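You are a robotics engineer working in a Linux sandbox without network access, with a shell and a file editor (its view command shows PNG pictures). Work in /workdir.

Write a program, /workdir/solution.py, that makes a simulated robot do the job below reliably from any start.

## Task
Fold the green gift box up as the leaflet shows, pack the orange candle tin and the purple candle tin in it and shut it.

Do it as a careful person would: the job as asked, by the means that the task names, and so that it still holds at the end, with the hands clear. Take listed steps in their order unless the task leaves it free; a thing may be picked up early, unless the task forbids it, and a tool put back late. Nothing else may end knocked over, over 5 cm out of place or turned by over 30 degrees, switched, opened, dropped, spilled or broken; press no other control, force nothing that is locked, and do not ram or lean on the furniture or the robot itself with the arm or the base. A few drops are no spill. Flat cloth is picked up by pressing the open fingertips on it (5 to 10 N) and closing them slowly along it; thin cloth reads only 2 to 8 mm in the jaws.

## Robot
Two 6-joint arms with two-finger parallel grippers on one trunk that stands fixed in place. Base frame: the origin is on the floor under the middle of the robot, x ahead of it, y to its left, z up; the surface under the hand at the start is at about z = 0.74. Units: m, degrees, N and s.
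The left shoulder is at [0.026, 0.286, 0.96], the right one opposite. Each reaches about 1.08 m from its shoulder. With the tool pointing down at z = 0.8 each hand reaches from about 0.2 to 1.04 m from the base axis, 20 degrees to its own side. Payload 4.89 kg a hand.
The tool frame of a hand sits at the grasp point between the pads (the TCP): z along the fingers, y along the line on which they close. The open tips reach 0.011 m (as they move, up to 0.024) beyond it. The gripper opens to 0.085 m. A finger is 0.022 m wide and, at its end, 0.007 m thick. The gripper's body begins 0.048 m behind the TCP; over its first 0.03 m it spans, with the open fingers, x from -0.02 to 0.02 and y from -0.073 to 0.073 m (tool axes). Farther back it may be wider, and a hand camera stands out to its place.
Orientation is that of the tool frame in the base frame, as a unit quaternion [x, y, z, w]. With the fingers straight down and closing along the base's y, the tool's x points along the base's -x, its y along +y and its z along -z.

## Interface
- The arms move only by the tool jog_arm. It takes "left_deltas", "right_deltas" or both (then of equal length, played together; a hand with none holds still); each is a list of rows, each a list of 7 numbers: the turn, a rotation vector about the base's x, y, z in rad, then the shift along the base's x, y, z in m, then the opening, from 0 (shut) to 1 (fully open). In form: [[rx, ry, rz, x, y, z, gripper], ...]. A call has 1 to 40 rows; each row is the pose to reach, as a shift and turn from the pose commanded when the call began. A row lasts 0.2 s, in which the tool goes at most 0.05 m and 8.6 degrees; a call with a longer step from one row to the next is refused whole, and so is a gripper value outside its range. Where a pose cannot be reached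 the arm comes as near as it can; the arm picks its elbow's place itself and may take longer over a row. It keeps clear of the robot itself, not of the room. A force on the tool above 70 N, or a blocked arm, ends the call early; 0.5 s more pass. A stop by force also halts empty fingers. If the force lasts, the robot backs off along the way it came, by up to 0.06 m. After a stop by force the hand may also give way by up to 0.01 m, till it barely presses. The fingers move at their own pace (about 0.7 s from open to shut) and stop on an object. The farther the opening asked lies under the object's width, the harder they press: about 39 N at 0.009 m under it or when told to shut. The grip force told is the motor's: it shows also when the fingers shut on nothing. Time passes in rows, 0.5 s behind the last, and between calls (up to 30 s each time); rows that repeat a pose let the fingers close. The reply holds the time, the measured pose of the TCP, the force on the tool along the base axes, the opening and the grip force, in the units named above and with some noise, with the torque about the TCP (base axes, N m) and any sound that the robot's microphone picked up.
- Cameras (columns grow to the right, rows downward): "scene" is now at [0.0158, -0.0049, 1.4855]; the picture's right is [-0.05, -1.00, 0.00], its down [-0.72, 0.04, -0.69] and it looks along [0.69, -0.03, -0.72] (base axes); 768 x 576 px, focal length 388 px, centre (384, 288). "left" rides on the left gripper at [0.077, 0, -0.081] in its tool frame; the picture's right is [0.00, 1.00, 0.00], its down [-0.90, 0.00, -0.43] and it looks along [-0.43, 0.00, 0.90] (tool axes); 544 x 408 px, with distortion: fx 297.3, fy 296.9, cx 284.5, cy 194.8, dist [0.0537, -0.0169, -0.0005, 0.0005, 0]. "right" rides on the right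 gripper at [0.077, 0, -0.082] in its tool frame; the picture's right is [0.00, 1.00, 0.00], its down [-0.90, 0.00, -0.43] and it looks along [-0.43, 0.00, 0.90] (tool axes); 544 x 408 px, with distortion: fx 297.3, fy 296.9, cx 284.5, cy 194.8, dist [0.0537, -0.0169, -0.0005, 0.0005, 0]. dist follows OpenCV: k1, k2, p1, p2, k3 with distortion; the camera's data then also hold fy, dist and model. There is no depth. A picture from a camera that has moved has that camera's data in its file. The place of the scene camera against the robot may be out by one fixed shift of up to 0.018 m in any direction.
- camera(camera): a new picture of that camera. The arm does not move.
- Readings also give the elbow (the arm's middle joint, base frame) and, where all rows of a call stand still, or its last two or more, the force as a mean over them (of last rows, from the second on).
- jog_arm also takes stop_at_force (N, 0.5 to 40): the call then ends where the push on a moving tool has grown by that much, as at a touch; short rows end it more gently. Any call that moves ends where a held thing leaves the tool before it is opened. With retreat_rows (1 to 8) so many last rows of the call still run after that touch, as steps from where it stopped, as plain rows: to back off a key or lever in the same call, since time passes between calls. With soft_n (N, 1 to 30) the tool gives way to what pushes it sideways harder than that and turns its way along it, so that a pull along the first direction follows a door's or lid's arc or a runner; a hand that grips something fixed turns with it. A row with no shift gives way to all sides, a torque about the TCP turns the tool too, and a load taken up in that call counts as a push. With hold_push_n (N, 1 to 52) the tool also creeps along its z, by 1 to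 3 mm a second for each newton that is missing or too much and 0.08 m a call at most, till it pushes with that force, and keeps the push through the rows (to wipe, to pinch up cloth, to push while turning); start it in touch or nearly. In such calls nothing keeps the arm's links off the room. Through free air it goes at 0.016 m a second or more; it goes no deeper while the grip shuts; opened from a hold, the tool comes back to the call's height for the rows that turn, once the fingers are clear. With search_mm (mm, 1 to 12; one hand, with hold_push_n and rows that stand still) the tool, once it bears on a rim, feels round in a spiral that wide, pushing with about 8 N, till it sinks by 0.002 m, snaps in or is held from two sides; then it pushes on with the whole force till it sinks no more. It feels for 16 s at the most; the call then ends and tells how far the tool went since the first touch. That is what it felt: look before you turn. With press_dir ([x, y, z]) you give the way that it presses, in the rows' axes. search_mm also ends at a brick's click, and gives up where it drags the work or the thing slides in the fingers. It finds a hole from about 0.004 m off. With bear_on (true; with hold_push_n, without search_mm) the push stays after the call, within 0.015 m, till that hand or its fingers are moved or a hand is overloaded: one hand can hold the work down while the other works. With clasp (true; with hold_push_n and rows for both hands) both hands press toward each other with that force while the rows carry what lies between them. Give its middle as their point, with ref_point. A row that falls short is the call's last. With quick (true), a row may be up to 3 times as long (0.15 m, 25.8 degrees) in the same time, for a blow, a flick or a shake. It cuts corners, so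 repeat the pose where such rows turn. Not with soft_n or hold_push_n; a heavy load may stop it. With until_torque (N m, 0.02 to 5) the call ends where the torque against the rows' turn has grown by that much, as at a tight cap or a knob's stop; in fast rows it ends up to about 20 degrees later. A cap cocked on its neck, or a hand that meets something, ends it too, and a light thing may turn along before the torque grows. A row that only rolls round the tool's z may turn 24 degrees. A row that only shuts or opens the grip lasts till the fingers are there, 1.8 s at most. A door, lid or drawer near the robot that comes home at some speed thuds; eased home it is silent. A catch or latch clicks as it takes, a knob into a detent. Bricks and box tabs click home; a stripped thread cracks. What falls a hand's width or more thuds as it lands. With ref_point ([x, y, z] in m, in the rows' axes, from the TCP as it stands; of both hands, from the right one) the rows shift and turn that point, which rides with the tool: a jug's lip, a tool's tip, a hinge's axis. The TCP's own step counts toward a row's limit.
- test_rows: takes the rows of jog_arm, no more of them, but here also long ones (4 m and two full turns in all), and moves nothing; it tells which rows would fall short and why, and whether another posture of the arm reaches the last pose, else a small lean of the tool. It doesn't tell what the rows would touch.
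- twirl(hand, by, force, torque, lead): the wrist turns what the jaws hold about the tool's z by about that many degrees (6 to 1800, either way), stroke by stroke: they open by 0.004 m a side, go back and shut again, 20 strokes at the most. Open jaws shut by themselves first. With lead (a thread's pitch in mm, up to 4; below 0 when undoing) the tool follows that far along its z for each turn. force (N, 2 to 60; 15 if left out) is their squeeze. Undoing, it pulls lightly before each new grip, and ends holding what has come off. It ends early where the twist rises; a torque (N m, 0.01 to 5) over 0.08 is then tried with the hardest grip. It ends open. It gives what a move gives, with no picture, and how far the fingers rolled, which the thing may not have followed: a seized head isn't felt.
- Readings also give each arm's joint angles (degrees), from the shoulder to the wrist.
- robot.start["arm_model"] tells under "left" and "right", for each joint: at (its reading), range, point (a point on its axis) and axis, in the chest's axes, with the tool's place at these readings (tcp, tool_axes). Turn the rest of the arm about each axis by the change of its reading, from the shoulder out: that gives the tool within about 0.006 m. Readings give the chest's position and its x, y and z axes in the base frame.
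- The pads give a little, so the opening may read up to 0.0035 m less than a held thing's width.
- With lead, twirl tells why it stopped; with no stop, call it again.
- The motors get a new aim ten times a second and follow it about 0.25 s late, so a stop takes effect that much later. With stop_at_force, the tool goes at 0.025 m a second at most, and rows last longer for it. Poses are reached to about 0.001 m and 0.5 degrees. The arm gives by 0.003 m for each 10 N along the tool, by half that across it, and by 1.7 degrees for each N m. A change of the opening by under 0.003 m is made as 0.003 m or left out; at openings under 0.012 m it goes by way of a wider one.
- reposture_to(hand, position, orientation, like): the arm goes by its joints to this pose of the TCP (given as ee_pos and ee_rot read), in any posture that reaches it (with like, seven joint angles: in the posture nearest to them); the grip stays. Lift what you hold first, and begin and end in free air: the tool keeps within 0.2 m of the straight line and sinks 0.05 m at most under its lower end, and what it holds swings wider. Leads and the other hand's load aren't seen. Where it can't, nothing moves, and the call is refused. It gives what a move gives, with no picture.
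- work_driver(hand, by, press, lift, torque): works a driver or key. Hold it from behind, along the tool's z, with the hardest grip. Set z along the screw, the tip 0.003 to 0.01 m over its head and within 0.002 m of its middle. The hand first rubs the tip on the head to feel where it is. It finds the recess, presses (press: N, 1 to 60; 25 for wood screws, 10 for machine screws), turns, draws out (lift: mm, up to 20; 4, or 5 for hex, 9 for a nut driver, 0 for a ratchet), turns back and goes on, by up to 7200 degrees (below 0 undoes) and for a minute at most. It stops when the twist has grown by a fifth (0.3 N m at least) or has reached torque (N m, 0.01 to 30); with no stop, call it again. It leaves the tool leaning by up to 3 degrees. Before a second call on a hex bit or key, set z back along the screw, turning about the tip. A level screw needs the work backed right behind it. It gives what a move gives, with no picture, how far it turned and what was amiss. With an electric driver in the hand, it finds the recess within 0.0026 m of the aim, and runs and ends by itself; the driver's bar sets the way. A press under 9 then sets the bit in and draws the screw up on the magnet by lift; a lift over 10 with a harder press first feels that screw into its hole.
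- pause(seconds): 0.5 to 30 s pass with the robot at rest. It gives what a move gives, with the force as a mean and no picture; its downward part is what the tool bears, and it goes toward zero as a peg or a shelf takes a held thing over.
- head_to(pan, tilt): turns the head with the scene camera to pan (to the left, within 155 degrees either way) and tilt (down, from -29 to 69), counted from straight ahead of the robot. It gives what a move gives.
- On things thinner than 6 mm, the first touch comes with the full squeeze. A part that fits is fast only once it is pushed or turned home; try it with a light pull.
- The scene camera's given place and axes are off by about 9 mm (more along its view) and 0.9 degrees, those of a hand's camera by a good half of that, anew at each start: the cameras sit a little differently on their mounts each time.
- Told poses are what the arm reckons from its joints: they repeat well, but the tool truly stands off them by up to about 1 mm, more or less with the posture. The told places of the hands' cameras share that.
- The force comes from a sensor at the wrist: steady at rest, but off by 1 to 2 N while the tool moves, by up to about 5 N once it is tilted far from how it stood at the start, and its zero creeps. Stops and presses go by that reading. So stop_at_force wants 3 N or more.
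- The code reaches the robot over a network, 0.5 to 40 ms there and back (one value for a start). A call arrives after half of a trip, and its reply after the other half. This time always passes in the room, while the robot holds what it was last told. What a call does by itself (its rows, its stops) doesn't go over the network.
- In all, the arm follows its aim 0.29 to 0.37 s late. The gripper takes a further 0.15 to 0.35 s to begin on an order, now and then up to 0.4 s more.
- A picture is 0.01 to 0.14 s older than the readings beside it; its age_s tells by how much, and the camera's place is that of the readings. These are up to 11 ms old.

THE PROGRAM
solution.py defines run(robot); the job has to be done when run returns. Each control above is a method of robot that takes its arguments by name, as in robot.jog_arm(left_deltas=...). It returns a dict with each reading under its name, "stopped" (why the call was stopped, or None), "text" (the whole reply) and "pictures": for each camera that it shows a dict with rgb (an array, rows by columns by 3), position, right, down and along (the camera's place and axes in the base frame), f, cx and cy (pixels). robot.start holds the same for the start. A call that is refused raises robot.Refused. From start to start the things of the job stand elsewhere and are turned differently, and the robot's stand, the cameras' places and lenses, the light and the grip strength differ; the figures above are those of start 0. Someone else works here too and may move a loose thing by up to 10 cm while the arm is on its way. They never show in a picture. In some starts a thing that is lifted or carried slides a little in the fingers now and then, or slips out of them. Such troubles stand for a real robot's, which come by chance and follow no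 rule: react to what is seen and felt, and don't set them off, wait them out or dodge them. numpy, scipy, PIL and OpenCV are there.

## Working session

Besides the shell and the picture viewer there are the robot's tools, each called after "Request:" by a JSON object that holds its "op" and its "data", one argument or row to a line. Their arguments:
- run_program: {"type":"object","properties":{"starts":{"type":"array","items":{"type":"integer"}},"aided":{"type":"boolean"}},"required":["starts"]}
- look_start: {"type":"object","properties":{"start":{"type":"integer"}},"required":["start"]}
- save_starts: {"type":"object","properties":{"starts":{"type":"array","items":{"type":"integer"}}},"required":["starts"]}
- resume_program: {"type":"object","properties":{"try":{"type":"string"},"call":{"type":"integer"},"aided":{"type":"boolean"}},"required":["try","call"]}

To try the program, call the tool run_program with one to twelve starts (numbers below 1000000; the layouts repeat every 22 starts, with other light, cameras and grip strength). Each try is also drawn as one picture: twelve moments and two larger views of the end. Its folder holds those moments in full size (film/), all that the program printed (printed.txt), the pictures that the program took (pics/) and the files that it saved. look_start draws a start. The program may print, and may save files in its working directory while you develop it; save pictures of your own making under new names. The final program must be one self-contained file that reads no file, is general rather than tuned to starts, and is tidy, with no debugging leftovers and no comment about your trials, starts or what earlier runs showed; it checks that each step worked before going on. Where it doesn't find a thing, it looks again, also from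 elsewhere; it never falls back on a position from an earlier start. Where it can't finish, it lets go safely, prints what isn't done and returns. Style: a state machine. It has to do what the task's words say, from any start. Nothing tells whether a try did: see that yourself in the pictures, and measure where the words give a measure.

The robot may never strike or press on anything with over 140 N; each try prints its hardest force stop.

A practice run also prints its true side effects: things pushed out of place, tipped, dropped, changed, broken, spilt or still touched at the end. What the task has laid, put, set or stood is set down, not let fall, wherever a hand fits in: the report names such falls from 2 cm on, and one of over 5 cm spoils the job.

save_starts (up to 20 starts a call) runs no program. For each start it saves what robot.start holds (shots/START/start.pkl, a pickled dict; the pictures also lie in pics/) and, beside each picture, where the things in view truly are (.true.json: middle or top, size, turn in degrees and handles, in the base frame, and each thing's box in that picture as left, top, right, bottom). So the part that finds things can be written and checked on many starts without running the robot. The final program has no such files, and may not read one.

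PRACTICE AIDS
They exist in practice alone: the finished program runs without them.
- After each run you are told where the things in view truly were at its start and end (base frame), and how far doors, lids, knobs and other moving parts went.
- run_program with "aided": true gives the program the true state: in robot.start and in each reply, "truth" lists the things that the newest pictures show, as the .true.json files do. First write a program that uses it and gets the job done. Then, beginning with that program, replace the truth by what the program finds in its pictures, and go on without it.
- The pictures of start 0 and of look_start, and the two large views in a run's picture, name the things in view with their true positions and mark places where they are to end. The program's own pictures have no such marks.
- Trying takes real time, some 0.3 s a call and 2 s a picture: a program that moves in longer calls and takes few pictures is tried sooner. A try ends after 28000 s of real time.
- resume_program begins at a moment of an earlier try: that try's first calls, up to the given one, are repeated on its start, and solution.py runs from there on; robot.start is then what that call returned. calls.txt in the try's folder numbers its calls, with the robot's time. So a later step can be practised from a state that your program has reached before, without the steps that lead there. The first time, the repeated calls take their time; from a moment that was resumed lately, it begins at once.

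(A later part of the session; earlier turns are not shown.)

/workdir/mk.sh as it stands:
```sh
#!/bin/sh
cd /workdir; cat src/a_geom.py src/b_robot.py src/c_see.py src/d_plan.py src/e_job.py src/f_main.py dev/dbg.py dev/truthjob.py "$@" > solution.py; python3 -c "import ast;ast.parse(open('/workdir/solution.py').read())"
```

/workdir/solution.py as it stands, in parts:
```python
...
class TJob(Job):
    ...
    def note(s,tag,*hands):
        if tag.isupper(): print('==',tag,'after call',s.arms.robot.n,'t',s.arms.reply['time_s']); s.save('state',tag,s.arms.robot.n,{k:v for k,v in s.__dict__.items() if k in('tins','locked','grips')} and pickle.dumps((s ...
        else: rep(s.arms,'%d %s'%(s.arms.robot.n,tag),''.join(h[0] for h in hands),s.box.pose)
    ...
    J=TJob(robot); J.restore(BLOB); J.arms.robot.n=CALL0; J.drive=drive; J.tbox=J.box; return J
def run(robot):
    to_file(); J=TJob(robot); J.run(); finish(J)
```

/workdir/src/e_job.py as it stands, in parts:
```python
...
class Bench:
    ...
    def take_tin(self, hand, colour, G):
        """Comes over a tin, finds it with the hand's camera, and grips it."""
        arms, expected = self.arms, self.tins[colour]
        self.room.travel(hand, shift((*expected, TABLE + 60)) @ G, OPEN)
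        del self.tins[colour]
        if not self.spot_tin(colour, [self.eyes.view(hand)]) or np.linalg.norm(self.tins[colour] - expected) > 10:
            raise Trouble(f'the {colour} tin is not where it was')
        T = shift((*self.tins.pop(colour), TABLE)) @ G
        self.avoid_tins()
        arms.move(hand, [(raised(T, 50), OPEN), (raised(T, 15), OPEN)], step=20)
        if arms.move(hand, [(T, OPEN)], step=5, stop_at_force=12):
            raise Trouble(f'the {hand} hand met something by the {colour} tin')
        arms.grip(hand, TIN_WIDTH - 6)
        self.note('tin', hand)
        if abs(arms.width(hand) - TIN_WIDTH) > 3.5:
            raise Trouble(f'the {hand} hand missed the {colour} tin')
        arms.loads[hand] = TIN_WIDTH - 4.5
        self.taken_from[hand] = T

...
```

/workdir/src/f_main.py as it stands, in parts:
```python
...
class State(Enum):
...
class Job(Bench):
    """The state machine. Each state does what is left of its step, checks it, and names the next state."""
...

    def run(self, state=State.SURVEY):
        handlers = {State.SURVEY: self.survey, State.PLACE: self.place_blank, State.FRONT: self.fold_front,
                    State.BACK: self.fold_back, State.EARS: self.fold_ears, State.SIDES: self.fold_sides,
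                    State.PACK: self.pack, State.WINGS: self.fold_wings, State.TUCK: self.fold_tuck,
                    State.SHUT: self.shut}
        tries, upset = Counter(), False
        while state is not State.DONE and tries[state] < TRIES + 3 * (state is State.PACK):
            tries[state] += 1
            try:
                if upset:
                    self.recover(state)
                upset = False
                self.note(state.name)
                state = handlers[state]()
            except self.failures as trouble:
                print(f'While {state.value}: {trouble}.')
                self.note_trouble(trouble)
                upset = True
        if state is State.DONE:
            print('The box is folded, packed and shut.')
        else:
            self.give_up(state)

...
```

```bash
cd /workdir; sed -n 232,312p src/f_main.py; cat dev/fake.py; ls runs | tail -20; du -sh runs; df -h /workdir
```

```text
                   for G in both_ways(tin_grip(lean, yaw))]
        hand, G, _ = best_of(options, lambda o: min(12, *(self.grip_margin(o[0], colour, p, o[1]) for p in (start, goal))) - o[2] / 15,
                             -3, f'moving the {colour} tin')
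        self.take_tin(hand, colour, G)
        on_way = tin_balls(np.linspace(start, goal, 12), 15)
        lift = 15 if self.box.clearance(on_way) > 6 and (not others or gap(on_way, tin_balls(others)) > 25) else 100
        T, width = arms.aim[hand]
        down = shift((*goal, TABLE)) @ G
        arms.move(hand, [(raised(T, lift), width), (raised(down, lift), width)], step=20)
        self.set_down(hand, down, OPEN)
        self.lift_off(hand, 60)
        self.spot_tin(colour, [self.eyes.view(hand)])
        self.retire(hand)

    def fold_front(self):
        """The left hand takes the overhanging front wall and creases it against the table."""
        if self.angle('front') > LEAST['front']:
            return State.BACK
        if self.angle('front') < 35 and not self.stands_at(self.front_pose):
            return State.PLACE
        hand, begin, pose = 'left', max(13, self.angle('front')), self.place(68, -20, -54)
        way = [self.box.changed(front=begin)] + carried(self.box.changed(front=72), pose, 3)
        way += [way[-1].changed(front=a) for a in (100, 125, 148)] + carried(way[-1].changed(front=88), self.back_pose, 4)
        G = best_of(both_ways(wall_grip(-30, 0, 42)), lambda G: self.room.score(hand, [(held(b, 'front', G)[0], None) for b in way]),
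                    what='folding the front wall')
        self.pinch(hand, 'front', G, 50, 38, front=begin)
        self.carry(hand, pose, 72)
        self.crease(hand, 'front', 148, lift=2)
        self.room.box = self.box.changed(frontearL=-9, frontearR=-9)
        return State.BACK

    def fold_back(self):
        """With the box turned so that its left back ear overhangs, the left hand creases the back wall by that ear."""
        hand, name = 'left', 'backearL'
        if self.angle('back') > LEAST['back']:
            return State.EARS
        if not self.stands_at(self.back_pose):
            self.hold_front(-1, self.back_pose)
            self.stand_back()
        if self.angle('front') < LEAST['front']:
            return State.FRONT
        box, begin = self.box, max(12, self.angle('back'))
        G = best_of(both_ways(ear_grip('back', -1, 47, 21, 30)), lambda G: self.room.score(
            hand, [(held(box.changed(back=a), name, G)[0], None) for a in (begin, 60, 100, 135)]), -5, 'folding the back wall')
        self.pinch(hand, name, G, 50, 52, back=begin)
        self.crease(hand, 'back', 135, lift=1)
        self.unpinch(hand, back=45)
        self.stand_back()
        return State.BACK

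    def fold_ears(self):
        """On each side in turn one hand creases the ears, while the other holds the front wall."""
        for s in (1, -1):
            ears = {wall: wall + 'ear' + SIDE[s] for wall in ('back', 'front')}
            todo = [wall for wall, name in ears.items() if self.angle(name) < LEAST[wall + 'ear']]
            if todo:
                self.hold_front(-s, self.work_pose)
                for wall in todo:
                    self.look()
                    leans, most = ((30, 35, 42), 124) if wall == 'back' else ((15, 25), 140)
                    self.fold_flap(HAND_OF[s], ears[wall], [ear_grip(wall, s, lean) for lean in leans], most)
                self.stand_back()
                if any(self.angle(name) < LEAST[wall + 'ear'] for wall, name in ears.items()):
                    return State.EARS
        return State.SIDES

    def fold_sides(self):
        """One hand holds the back wall upright by the lid while the other rolls a side wall over the ears."""
        for s in (1, -1):
            if s not in self.locked:
                self.hold_lid(-s)
                self.guide(HAND_OF[-s], [self.box.changed(back=92, lid=0)], step=10, turn_step=4)
                self.look()
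                outer, top, inner = (self.angle(name) for name in side_wall(s))
                clicks = self.arms.clicks
                if outer < 80 or top + inner < 160:
                    if outer < 25:
                        self.press_ear(s)
                    self.raise_side(s, outer, top + inner)
                    self.roll_side(s)
                else:
"""kinematic stand-in for the robot: catches coding and planning errors offline"""
import sys,pickle,json,time,numpy as np,importlib.util,io,contextlib
from scipy.spatial.transform import Rotation
spec=importlib.util.spec_from_file_location('sol','/workdir/solution.py'); S=importlib.util.module_from_spec(spec); spec.loader.exec_module(S)
class Fake:
    Refused=KeyError; tag=""
    def __init__(s,i):
        s.start=pickle.load(open(f'/workdir/shots/{i}/start.pkl','rb')); s.start['truth']=json.load(open(f'/workdir/shots/{i}/pics/000_scene.true.json'))['things']; s.r=dict(s.start); s.r['truth']=[]; s.r['text']='heard: click'; s.n=0; s.rows=0; s.worst=(99,0)
    def jog_arm(s,**k):
        s.n+=1; s.r=dict(s.r)
        for h in('left','right'):
            if h+'_deltas' in k:
                D=np.array(k[h+'_deltas']); s.rows+=len(D); D0=np.vstack([np.zeros(7),D])
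                assert len(D)<=40 and np.linalg.norm(np.diff(D0[:,3:6],axis=0),axis=1).max()<=0.05,'step'
                Q=Rotation.from_rotvec(D0[:,:3]); assert np.degrees((Q[1:]*Q[:-1].inv()).magnitude()).max()<=8.6,'turn'
                p0,R0=np.array(s.r[h+'_ee_pos']),Rotation.from_quat(s.r[h+'_ee_rot'])
                for d in D[::-3]:
                    T=S.shift(1000*(p0+d[3:6])); T[:3,:3]=(Rotation.from_rotvec(d[:3])*R0).as_matrix(); m=S.posture_margin(*S.arm_posture(h,T)[::2])
                    if m<s.worst[0]: import traceback; s.worst=(round(m),h,'/'.join(x.name for x in traceback.extract_stack()[2:-3]),np.round(S.arm_posture(h,T)[0]).astype(int).tolist(),round(S.arm_posture(h,T)[2]))
                d=D[-1]; s.r[h+'_ee_pos']=list(p0+d[3:6]); s.r[h+'_ee_rot']=list((Rotation.from_rotvec(d[:3])*R0).as_quat()); w=d[6]*0.085; s.r[h+'_grip_width']=0.054 if abs(w-0.049)<1e-5 else max(0.003,w)
        return s.r
    def pause(s,seconds): return s.r
    def head_to(s,**k): return s.r
class FJob(S.Job):
    looks=0
    def note(s,tag,*h):
        s.arms.robot.tag=tag
        if tag in('tin','slid'): s.events.append(tag+(h[0][0] if tag=='tin' else '%.0f'%S.yaw_of(s.box.pose)))
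    def look(s,thorough=False):
        s.looks+=1
        if thorough and 78<s.box.angles['back']<81 and not s.box.angles['backearR']: s.room.box=s.box.changed(back=BACK)
    def note_trouble(s,e): raise e
    def set_down(s,h,T,o):
        super().set_down(h,T,o); c=[c for c in S.TIN_HUES if c not in s.tins][0]; s.next={c:(T@S.shift((0,0,S.reach(55))))[:2,3]}; s.events.append('%s->%s'%(c[0],s.next[c].astype(int)))
    def take_tin(s,h,c,G): s.next={c:s.tins[c]}; super().take_tin(h,c,G)
    def push_aside(s,u,v):
        super().push_aside(u,v); c=[c for c in s.tins if s.in_box(c)][0]; s.tins[c]=S.apply(s.box.pose,(41*np.sign(u),v,0))[:2]
    def crease(s,h,n,most,**k):
        if n[-1] in 'Lk': s.events.append(f'{most:.0f}')
        super().crease(h,n,most,**k)
    def spot_tin(s,c,v): s.tins[c]=s.next[c]; s.avoid_tins(); return True
    def survey(s):
        S.Eyes.view=lambda *a:None; s.events=[]
        tr=s.arms.robot.start['truth']; s.room.box=S.true_box(tr)
        v=S.View('scene',s.arms.robot.start['pictures']['scene'],np.zeros((0,4)),s.eyes.mounts)
        S.fit_box(S.Box(s.box.pose),[v],dict.fromkeys(S.HINGES,.1),S.vec(.1,.1,.1,.05,.05,.3),{'scene':S.vec(15,15,15,1,1,1)},(24,16,10,6,4,3))
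        s.room.edge=S.find_edge(v); s.events.append('edge %.0f %.1f'%(s.room.edge[0,3],S.yaw_of(s.room.edge)))
        tins=sorted([1000*np.array(t['centre'][:2]) for t in tr if t['name']=='candle tin'],key=lambda p:-p[1])
        s.tins=dict(zip(S.TIN_HUES,tins)); s.avoid_tins()
        s.table=S.TableMap(v,s.room.edge,s.box,tins)
        if CLEAN:
            free=np.ones_like(s.table.distances,np.uint8); free[s.table.XS>s.room.edge[0,3]+460]=0; free[:,(s.table.YS<-470)|(s.table.YS>max(400,tins[0][1]+60))]=0
            s.table.distances=5*S.cv2.distanceTransform(free,S.cv2.DIST_L2,5)
        for h in S.HANDS: s.retire(h)
        return S.State.PLACE
CLEAN=True; import os; BACK=float(os.environ.get('BACK',76))
if __name__=='__main__':
    for i in sys.argv[1:]:
        t=time.time(); f=Fake(int(i)); J=FJob(f)
        try: J.run(); print(i,'ok',f.n,f.rows,J.looks,round(time.time()-t,1),f.worst,*J.events)
        except S.Trouble as e:
            import traceback; print(i,'TROUBLE',e,[x.name for x in traceback.extract_tb(e.__traceback__)][2:],*J.events)
051_start10
052_start10
053_start10
054_start10
055_start10
056_start0
056_start2
056_start5
057_start0
058_start0
059_start0
059_start2
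059_start5
060_start0
061_start1
061_start13
061_start16
061_start3
061_start5
061_start9
855M	runs
Filesystem      Size  Used Avail Use% Mounted on
/dev/vda        252G  2.4G   79G   3% /
```

```bash
cd /workdir; sed -n 312,368p src/f_main.py; cat runs/061_start9/dev.txt | head -150
```

```text
                else:
                    T, width = self.astride(s, (97, 27), (67, 27))
                    self.room.travel(HAND_OF[s], raised(T, 70), width)
                    self.arms.move(HAND_OF[s], [(T, width)], step=10)
                self.presses[s] += self.lock_side(s)
                self.stand_back()
                if self.angle('outer' + SIDE[s]) < 80 or self.arms.clicks == clicks and self.presses[s] < 3:
                    return State.SIDES
                self.locked.add(s)
        return State.PACK

    def beside(self, s, point, direction):
        """Pose of the shut fingertips at a point (out, up) of the plane in which side wall s is rolled."""
        return self.box.pose @ tip_pose((s * point[0], ROLL_PLANE, point[1]), (s * direction[0], 0, direction[1]), -Y)

    def astride(self, s, outer, inner):
        """(pose, opening) with the ends of the two pads at these points of that plane."""
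        T, width = jaws(*(vec(s * p[0], ROLL_PLANE, p[1]) for p in (outer, inner)), -Y)
        return self.box.pose @ T, width

    def press_ear(self, s):
        """Bends the back ear further than a pinch can: an ear that stands out wedges the rising side wall."""
        hand, name, box = HAND_OF[s], 'backear' + SIDE[s], self.box
        tips = [apply(box.changed(np.eye(4), **{name: a}).frames[name], (s * 120, 94, -HALF - 10))
                for a in steps(box.angles[name] - 30, 148)]
        poses = [box.pose @ tip_pose(p, (-s * sin(20), sin(23), -cos(23)), -Y) for p in tips]
        self.room.travel(hand, backed(poses[0], 60), 0)
        self.arms.move(hand, [(T, 0) for T in poses], step=15)
        self.arms.pause(10)
        self.note('ear', hand)
        self.arms.move(hand, [(T, 0) for T in poses[:4:-1] + [backed(poses[5], 60)]], step=20)
        self.room.box = box.changed(**{name: 86})

    def raise_side(self, s, outer, fold):
        """Noses a side wall up. The other hand tips the box to let the fingers under a wall that lies flat."""
        arms, hand, holder, B = self.arms, HAND_OF[s], HAND_OF[-s], self.box.pose
        upright = arms.aim[holder][0]

        def nose(r, a, elevation=30):
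            p = vec(88.3, 0) + r * vec(cos(a), sin(a)) + HALF * vec(sin(a), -cos(a)) + 7 * vec(sin(elevation), -cos(elevation))
            return self.beside(s, p, -vec(cos(elevation), sin(elevation))), 0
        if fold > 40:
            way = [nose(50, a) for a in np.linspace(max(24, outer - 12), 90, 6)]
        else:
            way = [nose(118, 8, 40), nose(118, 17, 40), nose(115, 30, 36), nose(105, 50), nose(80, 70), nose(60, 85), nose(50, 90)]
        if outer < 35:
            arms.move(holder, [(B @ turn(Y, -s * 10, (-s * 88.3, 0, 0)) @ inv(B) @ upright, 0)], step=10, turn_step=4)
        self.room.travel(hand, shift(45 * s * B[:3, 0]) @ way[0][0], 0)
        arms.move(hand, way[:2], step=12)
        arms.move(holder, [(raised(upright, -1.5), 0)], step=10, turn_step=4)
        arms.move(hand, way[2:], step=10)
        self.note('up', hand)

    def roll_side(self, s):
        """One finger stays behind the outer wall while the other goes over it and rolls the inner wall down."""
        def on_inner(fold, d):
            top = min(90, 0.72 * fold)
== SURVEY after call 0 t 0.0
survey found 0.98 (array([ 0.1, -0.6]), '-0.0') {'scene': array([-2. , -8.1,  0.5,  0. ,  0. , -0.8]), 'left': array([-4.1, -4.9,  6.3,  0.1,  0.2,  0. ]), 'right': array([ 3.2, -7.2,  2.2, -0.6,  0.1,  0. ])}
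   tin orange scene True [975.4 405. ] [-0.6 -2. ] []
   tin purple scene True [ 966.7 -135.4] [-1.3  0.6] []
== PLACE after call 24 t 45.5
   tin purple right True [ 964.5 -133.6] [-3.5  2.4] []
29 tin r[285  58   8] F[1 0 0] w55 |  @762,76,741 y-57 t0 
32 set r[356  -4   8] F[2 0 1] w55 |  @762,76,741 y-57 t0 stopped in row 6 (righ
   tin purple right True [ 951.6 -226.6] [-2.4  2.4] []
41 look err [ 1.2 -1.6] 0.0 |  @762,76,741 y-57 t0
43 touch l[-190   11    2] F[-1 -2  7] w0 r[190  13   1] F[ 0 -1  5] w0 |  @762,76,742 y-57 t0 
45 slid l[-191   13    1] F[-3 -1 11] w0 r[189  14   1] F[-3  4 10] w0 |  @698,-43,742 y-96 t0 
51 look err [-0.2 -0.2] -0.2 |  @697,-44,742 y-96 t0
== FRONT after call 51 t 93.4
55 look err [-0.  -0.7] -0.0 |  @697,-44,742 y-96 t0
57 pinch l[-30 -94  10] F[4 3 2] w3 | front11 @699,-44,742 y-96 t1 
58 carried l[-30 -67  42] F[1 0 1] w3 | front71 @696,-19,742 y-54 t0 
60 crease l[-30 -17  26] F[1 0 3] w3 | front145 feL-20 feR-20 @695,-20,742 y-54 t1 
== BACK after call 61 t 126.0
62 carried l[-31 -55  45] F[-1  2  5] w3 | front87 feL-8 feR-8 @723,-85,742 y28 t0 
70 look err [-1.3 -0.4] -0.1 | front86 feL-8 @723,-85,742 y28 t0
74 look err [-1.2  0. ] 0.2 | front86 feL-8 @723,-85,742 y28 t0
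76 pinch l[-106   84    7] F[ 0 -5  3] w3 | back10 front86 feL-8 @724,-85,742 y28 t0 
78 crease l[-106   33   23] F[ 3 -3  4] w3 | back135 front86 feL-8 @722,-84,742 y28 t0 
86 look err [-0.4 -0.9] 0.5 | front86 feL-8 @722,-85,741 y27 t0
== BACK after call 86 t 181.1
== EARS after call 86 t 181.1
90 look err [-1.1  0.3] 0.4 | back77 front86 feL-8 feR-8 @722,-85,741 y27 t0
92 pinch l[-41 -57  36] F[ 1 -1  1] w3 | back76 front86 feL-8 feR-8 @722,-85,742 y28 t0 
93 carried l[-40 -56  38] F[ 1 -1  0] w3 | back73 front87 feL-8 feR-8 @702,-1,742 y-90 t1 
97 look err [ 0.2 -1.1] 0.1 | back73 front88 feL-8 feR-8 @702,-1,742 y-90 t0
100 pinch r[112  63  31] F[-1  0  0] w3 | back73 front88 feL-8 feR-8 @702,-1,742 y-90 t0 
102 crease r[72 40 38] F[-1 -3  2] w3 | back72 front87 feL-8 beR118 feR-8 @702,-2,742 y-90 t0 
108 look err [-0.3  0. ] 0.1 | back72 front88 feL-8 beR70 feR-8 @702,-1,742 y-90 t0
111 pinch r[112 -59  31] F[0 0 0] w3 | back72 front88 feL-8 beR70 feR-8 @702,-1,741 y-90 t0 
113 crease r[ 64 -37  32] F[-1 -1  0] w3 | back71 front88 feL-8 beR70 feR140 @702,-1,742 y-90 t0 
123 look err [ 0.4 -0.7] -0.1 | feL-8 beR69 feR83 @702,-1,741 y-90 t0
127 look err [-0.  -0.2] -0.2 | back70 front87 feL-8 beR69 feR83 @702,-1,741 y-90 t0
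129 pinch r[ 40 -57  35] F[0 0 0] w3 | back70 front85 feL-8 beR69 feR83 @702,-1,742 y-90 t0 
133 look err [ 0.  -0.3] -0.2 | back70 front85 feL-8 beR69 feR83 @702,-1,742 y-90 t0
136 pinch l[-111   64   30] F[ 1 -2  0] w3 | back70 front85 feL-8 beR69 feR83 @702,-2,742 y-90 t0 
138 crease l[-70  44  38] F[-1  2  2] w3 | back70 front85 beL124 feL-8 beR69 feR83 @701,-2,742 y-90 t0 
144 look err [0.5 0.3] -0.5 | back70 front85 beL73 feL-8 beR69 feR83 @702,-2,742 y-90 t0
147 pinch l[-112  -60   32] F[ 0 -2  1] w3 | back69 front85 beL73 feL-6 beR69 feR83 @702,-2,742 y-91 t0 
149 crease l[-64 -39  33] F[ 2  0 -1] w3 | back69 front85 beL73 feL140 beR69 feR83 @702,-1,742 y-91 t0 
159 look err [ 0.3 -0.1] -0.4 | feL83 beR69 feR83 @702,-2,741 y-90 t0
== SIDES after call 159 t 343.7
163 look err [ 0.3 -0.8] -0.2 | back69 front85 beL73 feL83 beR69 @702,-2,741 y-90 t0
165 pinch l[-52 104 129] F[ 2 -2  0] w3 | back69 front85 beL73 feL83 beR69 @702,-2,741 y-90 t0 
169 look err [ 0.7 -0.7] 0.2 frontearL+5 frontearR-4 | back90 front85 beL73 feL83 lid1 beR69 feR83 @700,-2,742 y-90 t0
172 ear r[62 26 40] F[ 2  0 -1] w0 | back90 front85 beL73 feL83 lid2 beR148 feR83 @700,-1,742 y-90 t0 
178 up r[ 93 -14  44] F[ 1  1 -1] w0 | back90 front84 beL73 feL83 lid2 beR89 feR89 inR1 outR86 topR1 @700,-1,742 y-90 t0 
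179 150 r[ 74 -14  32] F[-1  0  3] w31 | back88 front85 beL73 feL83 lid4 beR90 feR90 inR55 wingR-1 outR90 topR94 @696,-1,741 y-91 t0 
181 squeezed r[ 82 -13  28] F[-6  1  3] w19 | back88 front85 beL73 feL83 lid4 beR89 feR89 inR82 wingR-1 outR89 topR85 @696,-4,742 y-90 t0 
   >> 182 402.4 heard: click, click back88 front87 beL73 feL83 lid4 beR90 feR90 inR100 wingR-1 outR90 topR81 @696,-2,742 y-90 t0
182 rocked r[ 85 -14  28] F[-1  1  2] w10 | back88 front87 beL73 feL83 lid4 beR90 feR90 inR100 wingR-1 outR90 topR81 @696,-2,742 y-90 t0 
186 pressed r[ 84 -14  68] F[1 0 2] w0 | back88 front88 beL73 feL83 lid4 beR90 feR90 inR91 wingR-1 outR90 topR89 @696,-2,741 y-90 t0 stopped in row 12 (rig
195 look err [ 1.3 -1. ] 0.1 frontearL+5 | feL83 beR90 feR90 inR91 wingR-1 outR90 topR88 @697,-2,741 y-90 t0
199 look err [ 1.4 -0.6] 0.1 | back88 front88 beL73 feL83 lid1 beR90 inR91 wingR-1 outR90 topR88 @697,-2,741 y-90 t0
   tin purple [ 941.  -234.4] []
201 pinch r[ 53  56 138] F[ 0  1 -1] w3 | back88 front88 beL73 feL83 lid1 beR90 inR91 outR90 topR88 @699,-2,742 y-90 t0 
205 look err [ 0.8 -0.2] 0.2 | back89 front88 beL73 feL83 lid3 beR90 inR91 outR90 topR88 @696,-3,742 y-90 t0
   tin purple [ 951.6 -223.2] []
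208 ear l[-62  26  41] F[ 1 -1  1] w0 | back90 front88 beL148 feL83 lid3 inR91 topR88 @696,-3,742 y-90 t0 
214 up l[-94 -14  45] F[ 2 -1  0] w0 | front88 beL89 feL89 inL1 outL87 topL1 lid2 inR91 topR88 @696,-3,742 y-90 t0 
215 150 l[-74 -14  32] F[1 0 4] w31 | back90 front88 beL90 feL90 inL48 wingL-2 outL90 topL99 lid2 topR88 @696,-3,741 y-90 t0 
217 squeezed l[-83 -14  29] F[8 0 3] w20 | back90 front88 beL89 feL89 inL73 wingL-2 outL89 topL91 lid2 topR88 @696,0,742 y-90 t0 
218 rocked l[-86 -14  29] F[-1 -1  2] w9 | back90 front88 beL90 feL90 inL109 wingL-2 outL90 topL71 lid2 topR88 @696,-2,742 y-90 t0 
   >> 222 485.7 heard: click, click back90 front89 beL90 feL90 inL89 wingL-2 outL90 topL91 lid2 topR88 @696,-2,741 y-90 t0
222 pressed l[-84 -14  69] F[0 0 2] w0 | back90 front89 beL90 feL90 inL89 wingL-2 outL90 topL91 lid2 topR88 @696,-2,741 y-90 t0 stopped in row 12 (lef
230 look err [ 2.4 -0.9] -0.2 | beL90 feL90 inL89 wingL-2 outL90 topL90 lid1 inR91 outR90 topR88 @696,-1,741 y-90 t0
== PACK after call 230 t 495.5
   tin orange left True [975.4 406.4] [-0.6 -0.6] []
235 tin l[-410  276    7] F[1 0 1] w49 | inL89 wingL-2 outL90 topL90 lid1 inR91 outR90 topR88 @696,-1,741 y-90 t0 
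While packing the tins: the left hand missed the orange tin.
TROUBLE 235 the left hand missed the orange tin pack/take_tin
   at l[-410  276    7] F[1 0 1] w49 r[ 328 -127  347] F[ 0  1 -1] w85 | inL89 wingL-2 outL90 topL90 lid1 inR91 outR90 topR88 @696,-1,741 y-90 t0 
241 look err [ 2.5 -0.9] -0.2 | inL89 wingL-2 outL90 topL90 lid1 inR91 outR90 topR88 @696,-1,741 y-90 t0
   tin orange [902.3 428.9] []
== PACK after call 241 t 509.6
   tin orange left True [902.1 429.7] [ 0.1 -0.3] []
246 tin l[-432  202    9] F[1 0 1] w55 | inL89 wingL-2 outL90 topL90 lid1 inR91 outR90 topR88 @696,-1,741 y-90 t0 
251 look err [ 2.8 -0.7] -0.0 | back90 front89 feL90 inL89 wingL-2 outL90 topL90 lid1 inR91 outR90 topR88 @696,-1,741 y-90 t0
253 set l[-13   9  12] F[1 1 2] w55 | back90 front89 feL90 inL89 wingL-2 outL90 topL90 lid1 feR90 inR91 outR90 topR88 @696,-1,741 y-90 t0 stopped in row 6 (left
   tin orange left True [713.3  10. ] [ 5.3 -1. ] [-11.8  14.5]
261 look err [ 2.3 -1.1] -0.2 | feL90 inL89 wingL-2 outL90 topL90 lid1 feR90 inR91 outR90 topR88 @696,-1,741 y-90 t0
== PACK after call 261 t 538.0
265 look err [ 1.7 -0.9] -0.4 | back90 front89 feL90 inL89 wingL-2 outL90 topL90 lid1 inR91 outR90 topR88 @696,-1,741 y-90 t0
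267 steady r[ 94 -20  65] F[ 0 -3 16] w42 | back90 front89 feL90 inL89 outL90 topL90 lid1 inR91 outR90 topR88 @696,-1,741 y-90 t0 
   !! 272 558.4 stopped in row 2 (right hand): the held thing left the tool; the commanded pose is now the measured one
279 look err [ 2.5 -1.1] -0.1 | feL90 inL89 wingL-2 outL90 topL90 lid1 inR91 outR90 topR88 @696,-1,741 y-90 t0
   tin orange [717.8  43.1] [-45.3  19.2]
== PACK after call 279 t 566.5
   tin purple right True [ 951.8 -227.8] [-2.2  1.2] []
284 tin r[225 254   9] F[0 0 0] w55 | back90 front89 wingL-2 lid1 inR91 outR90 topR88 @696,-1,741 y-90 t0 
289 look err [ 1.7 -0.9] -0.1 | back90 front89 inL89 wingL-2 outL90 topL90 lid1 feR90 inR91 outR90 topR88 @696,-1,741 y-90 t0
291 set r[16 -8 12] F[0 0 1] w55 | back90 front89 feL90 inL89 outL90 topL90 lid1 feR90 inR91 outR90 topR88 @696,-1,741 y-90 t0 stopped in row 6 (righ
   tin purple right True [691.3 -16.8] [-1.7  0.2] [14.8 -6.3]
299 look err [ 2.4 -1.2] -0.2 | feL90 inL89 wingL-2 outL90 topL90 lid1 feR90 inR91 outR90 topR88 @696,-1,741 y-90 t0
   tin purple [697.8 -16.9] [14.7 -0.6]
== PACK after call 299 t 594.3
== WINGS after call 299 t 594.3
303 look err [ 2.5 -1.4] -0.3 | back90 front89 beL90 inL89 wingL-2 outL90 topL90 lid1 inR91 outR90 topR88 @696,-1,741 y-90 t0
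305 pinch r[ 42  49 202] F[ 0  0 -1] w3 | back90 front89 beL90 inL89 wingL-2 topL90 lid1 inR91 outR90 topR88 @697,-1,742 y-90 t0 
308 pinch l[-113   52  127] F[ 3 -3  0] w3 | back90 beL90 feL90 inL89 outL90 topL90 lid1 inR91 topR88 @698,-1,742 y-90 t0 
310 crease l[-48  31 128] F[-1  3  3] w3 | back90 front89 beL90 feL90 inL89 wingL144 outL90 topL90 lid2 topR88 @699,-3,742 y-90 t0 
320 look err [ 1.6 -0.9] -0.3 | beL90 feL90 inL89 wingL86 outL90 topL90 lid1 inR91 outR90 topR88 @699,-1,741 y-90 t0
324 look err [ 1.6 -0.7] -0.1 wingL+4 | back90 front89 inL89 wingL86 outL90 topL90 lid1 beR90 inR91 outR90 topR88 @699,-1,741 y-90 t0
326 pinch l[-43  47 202] F[ 2 -1  1] w3 | back90 front89 inL89 wingL86 outL90 topL90 lid1 beR90 inR91 topR88 @698,-1,741 y-90 t0 
329 pinch r[113  50 128] F[ 0  1 -2] w3 | back90 inL89 wingL86 topL90 lid2 beR90 feR90 inR91 outR90 topR88 @699,-2,742 y-90 t0 
331 crease r[ 47  29 128] F[1 1 3] w3 | back90 front90 wingL86 topL90 lid2 beR90 feR90 inR91 wingR144 outR90 topR88 @701,-2,742 y-90 t0 
341 look err [ 2.2 -0.5] 0.2 | inL89 wingL86 outL90 topL90 lid2 beR90 feR90 inR91 wingR86 outR90 topR88 @700,-2,741 y-90 t0
== TUCK after call 341 t 686.7
345 look err [ 1.6 -0.3] 0.5 | back90 front90 inL89 wingL86 outL90 topL90 lid2 feR90 inR91 wingR86 outR90 topR88 @700,-2,741 y-90 t0
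347 steady l[-94 -20  66] F[ 1 -5 17] w42 | back90 front90 inL89 wingL86 outL90 topL90 lid2 feR90 inR91 wingR86 topR88 @700,-2,741 y-90 t0 
351 look err [0.9 0.2] -0.2 | back90 front90 beL90 feL90 inL89 wingL86 outL90 topL90 lid2 feR90 inR91 wingR86 topR88 @700,-2,741 y-90 t0
353 pinch r[ 15  47 198] F[0 1 1] w3 | back90 front90 beL90 feL90 inL89 wingL86 outL90 topL90 lid2 wingR86 topR88 @700,-2,741 y-90 t0 
355 crease r[ 15  22 164] F[ 3  3 -2] w3 | back90 front90 beL90 feL90 inL89 wingL86 outL90 topL90 lid3 wingR86 topR88 tuck102 @702,-2,742 y-90 t0 
   !! 359 725.4 stopped in row 2 (left hand): the held thing left the tool; the commanded pose is now the measured one
366 look err [ 2.7 -0.6] 0.1 | beL90 feL90 inL89 wingL86 outL90 topL90 lid2 feR90 inR91 wingR86 outR90 topR88 tuck60 @702,-2,741 y-90 t0
   tin purple [704.7 -16.8] [14.3 -0.1]
== SHUT after call 366 t 733.3
370 look err [ 2.  -0.1] 0.3 | back90 front90 inL89 wingL86 outL90 topL90 lid2 feR90 inR91 wingR86 outR90 topR88 tuck60 @702,-2,741 y-90 t0
372 steady l[-94 -19  66] F[ 1 -4 16] w40 | back90 front90 inL89 wingL86 outL90 topL90 lid1 feR90 inR91 wingR86 topR88 tuck60 @703,-2,741 y-90 t0 
377 down r[  0 -45  82] F[0 0 3] w55 | back91 front89 inL86 wingL88 outL90 topL94 lid85 feR90 inR91 wingR89 topR88 tuck94 @699,-4,741 y-92 t0 
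378 home r[  0 -44  74] F[0 0 4] w56 | back91 front89 inL86 wingL88 outL90 topL94 lid91 feR90 inR91 wingR89 topR88 tuck88 @699,-4,741 y-92 t0 stopped in row 6 (righ
388 look err [ 2.3 -1.2] -0.3 topL-4 innerL+4 | inL86 wingL88 outL90 topL94 feR90 inR91 wingR89 outR90 topR88 @699,-4,741 y-92 t0
== SHUT after call 388 t 794.5
The box is folded, packed and shut.
```

View /workdir/runs/061_start9/film.png

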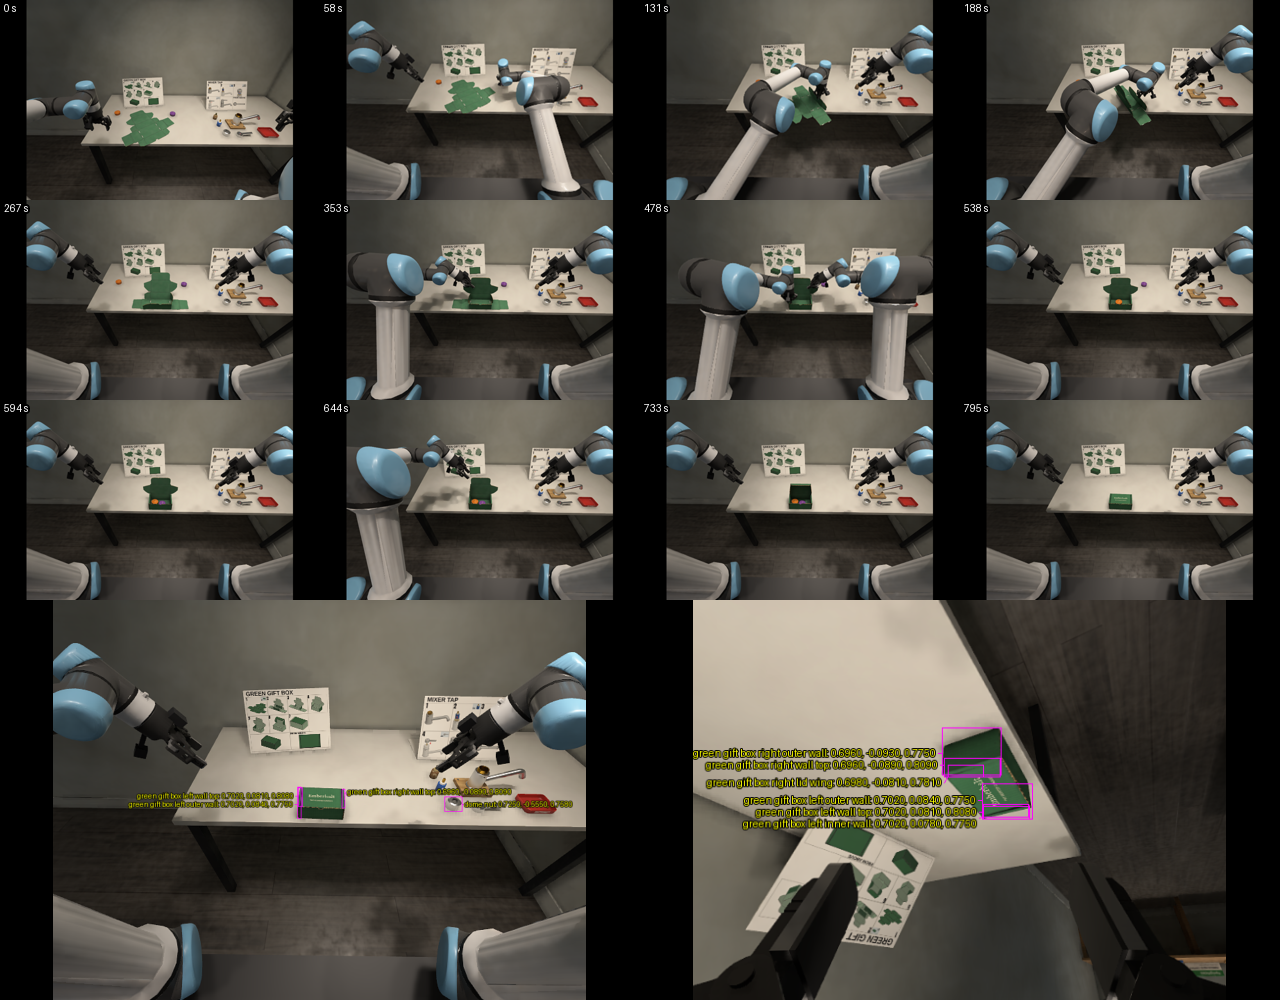

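```bash
cd /workdir; cat > mkfinal.py <<'EOF'
import re,ast
src=''.join(open('/workdir/src/'+f).read() for f in ('a_geom.py','b_robot.py','c_see.py','d_plan.py','e_job.py','f_main.py'))
lines=[l for l in src.split('\n') if not re.match(r'\s*self\.note(_\w+)?\(',l)]
src='\n'.join(lines)
src=src.replace('def run(self, state=State.SURVEY):','def run(self):').replace('tries, upset = Counter(), False','state, tries, upset = State.SURVEY, Counter(), False')
src=src.rstrip('\n')+'\n\n\ndef run(robot):\n    Job(robot).run()\n'
tree=ast.parse(src)
assert 'note' not in src.replace('notch','')
open('/workdir/solution.py','w').write(src)
names=[n.name for n in ast.walk(tree) if isinstance(n,(ast.FunctionDef,ast.ClassDef))]+[t.id for n in tree.body if isinstance(n,ast.Assign) for x in n.targets for t in ast.walk(x) if isinstance(t,ast.Name)]+[a.asname or a.name for n in tree.body if isinstance(n,(ast.Import,ast.ImportFrom)) for a in n.names]
print('unused:',[n for n in names if len(re.findall(r'\b'+n+r'\b',src))<2], 'lines',src.count('\n'),'longest',max(map(len,src.split('\n'))))
EOF
python3 - <<'EOF'
p='/workdir/src/e_job.py'; s=open(p).read()
s=s.replace("np.linalg.norm(self.tins[colour] - expected) > 10:","np.linalg.norm(self.tins[colour] - expected) > 18:")
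open(p,'w').write(s)
EOF
python3 mkfinal.py; cp solution.py dev/final_v1.py
```

```text
unused: [] lines 1710 longest 139
```

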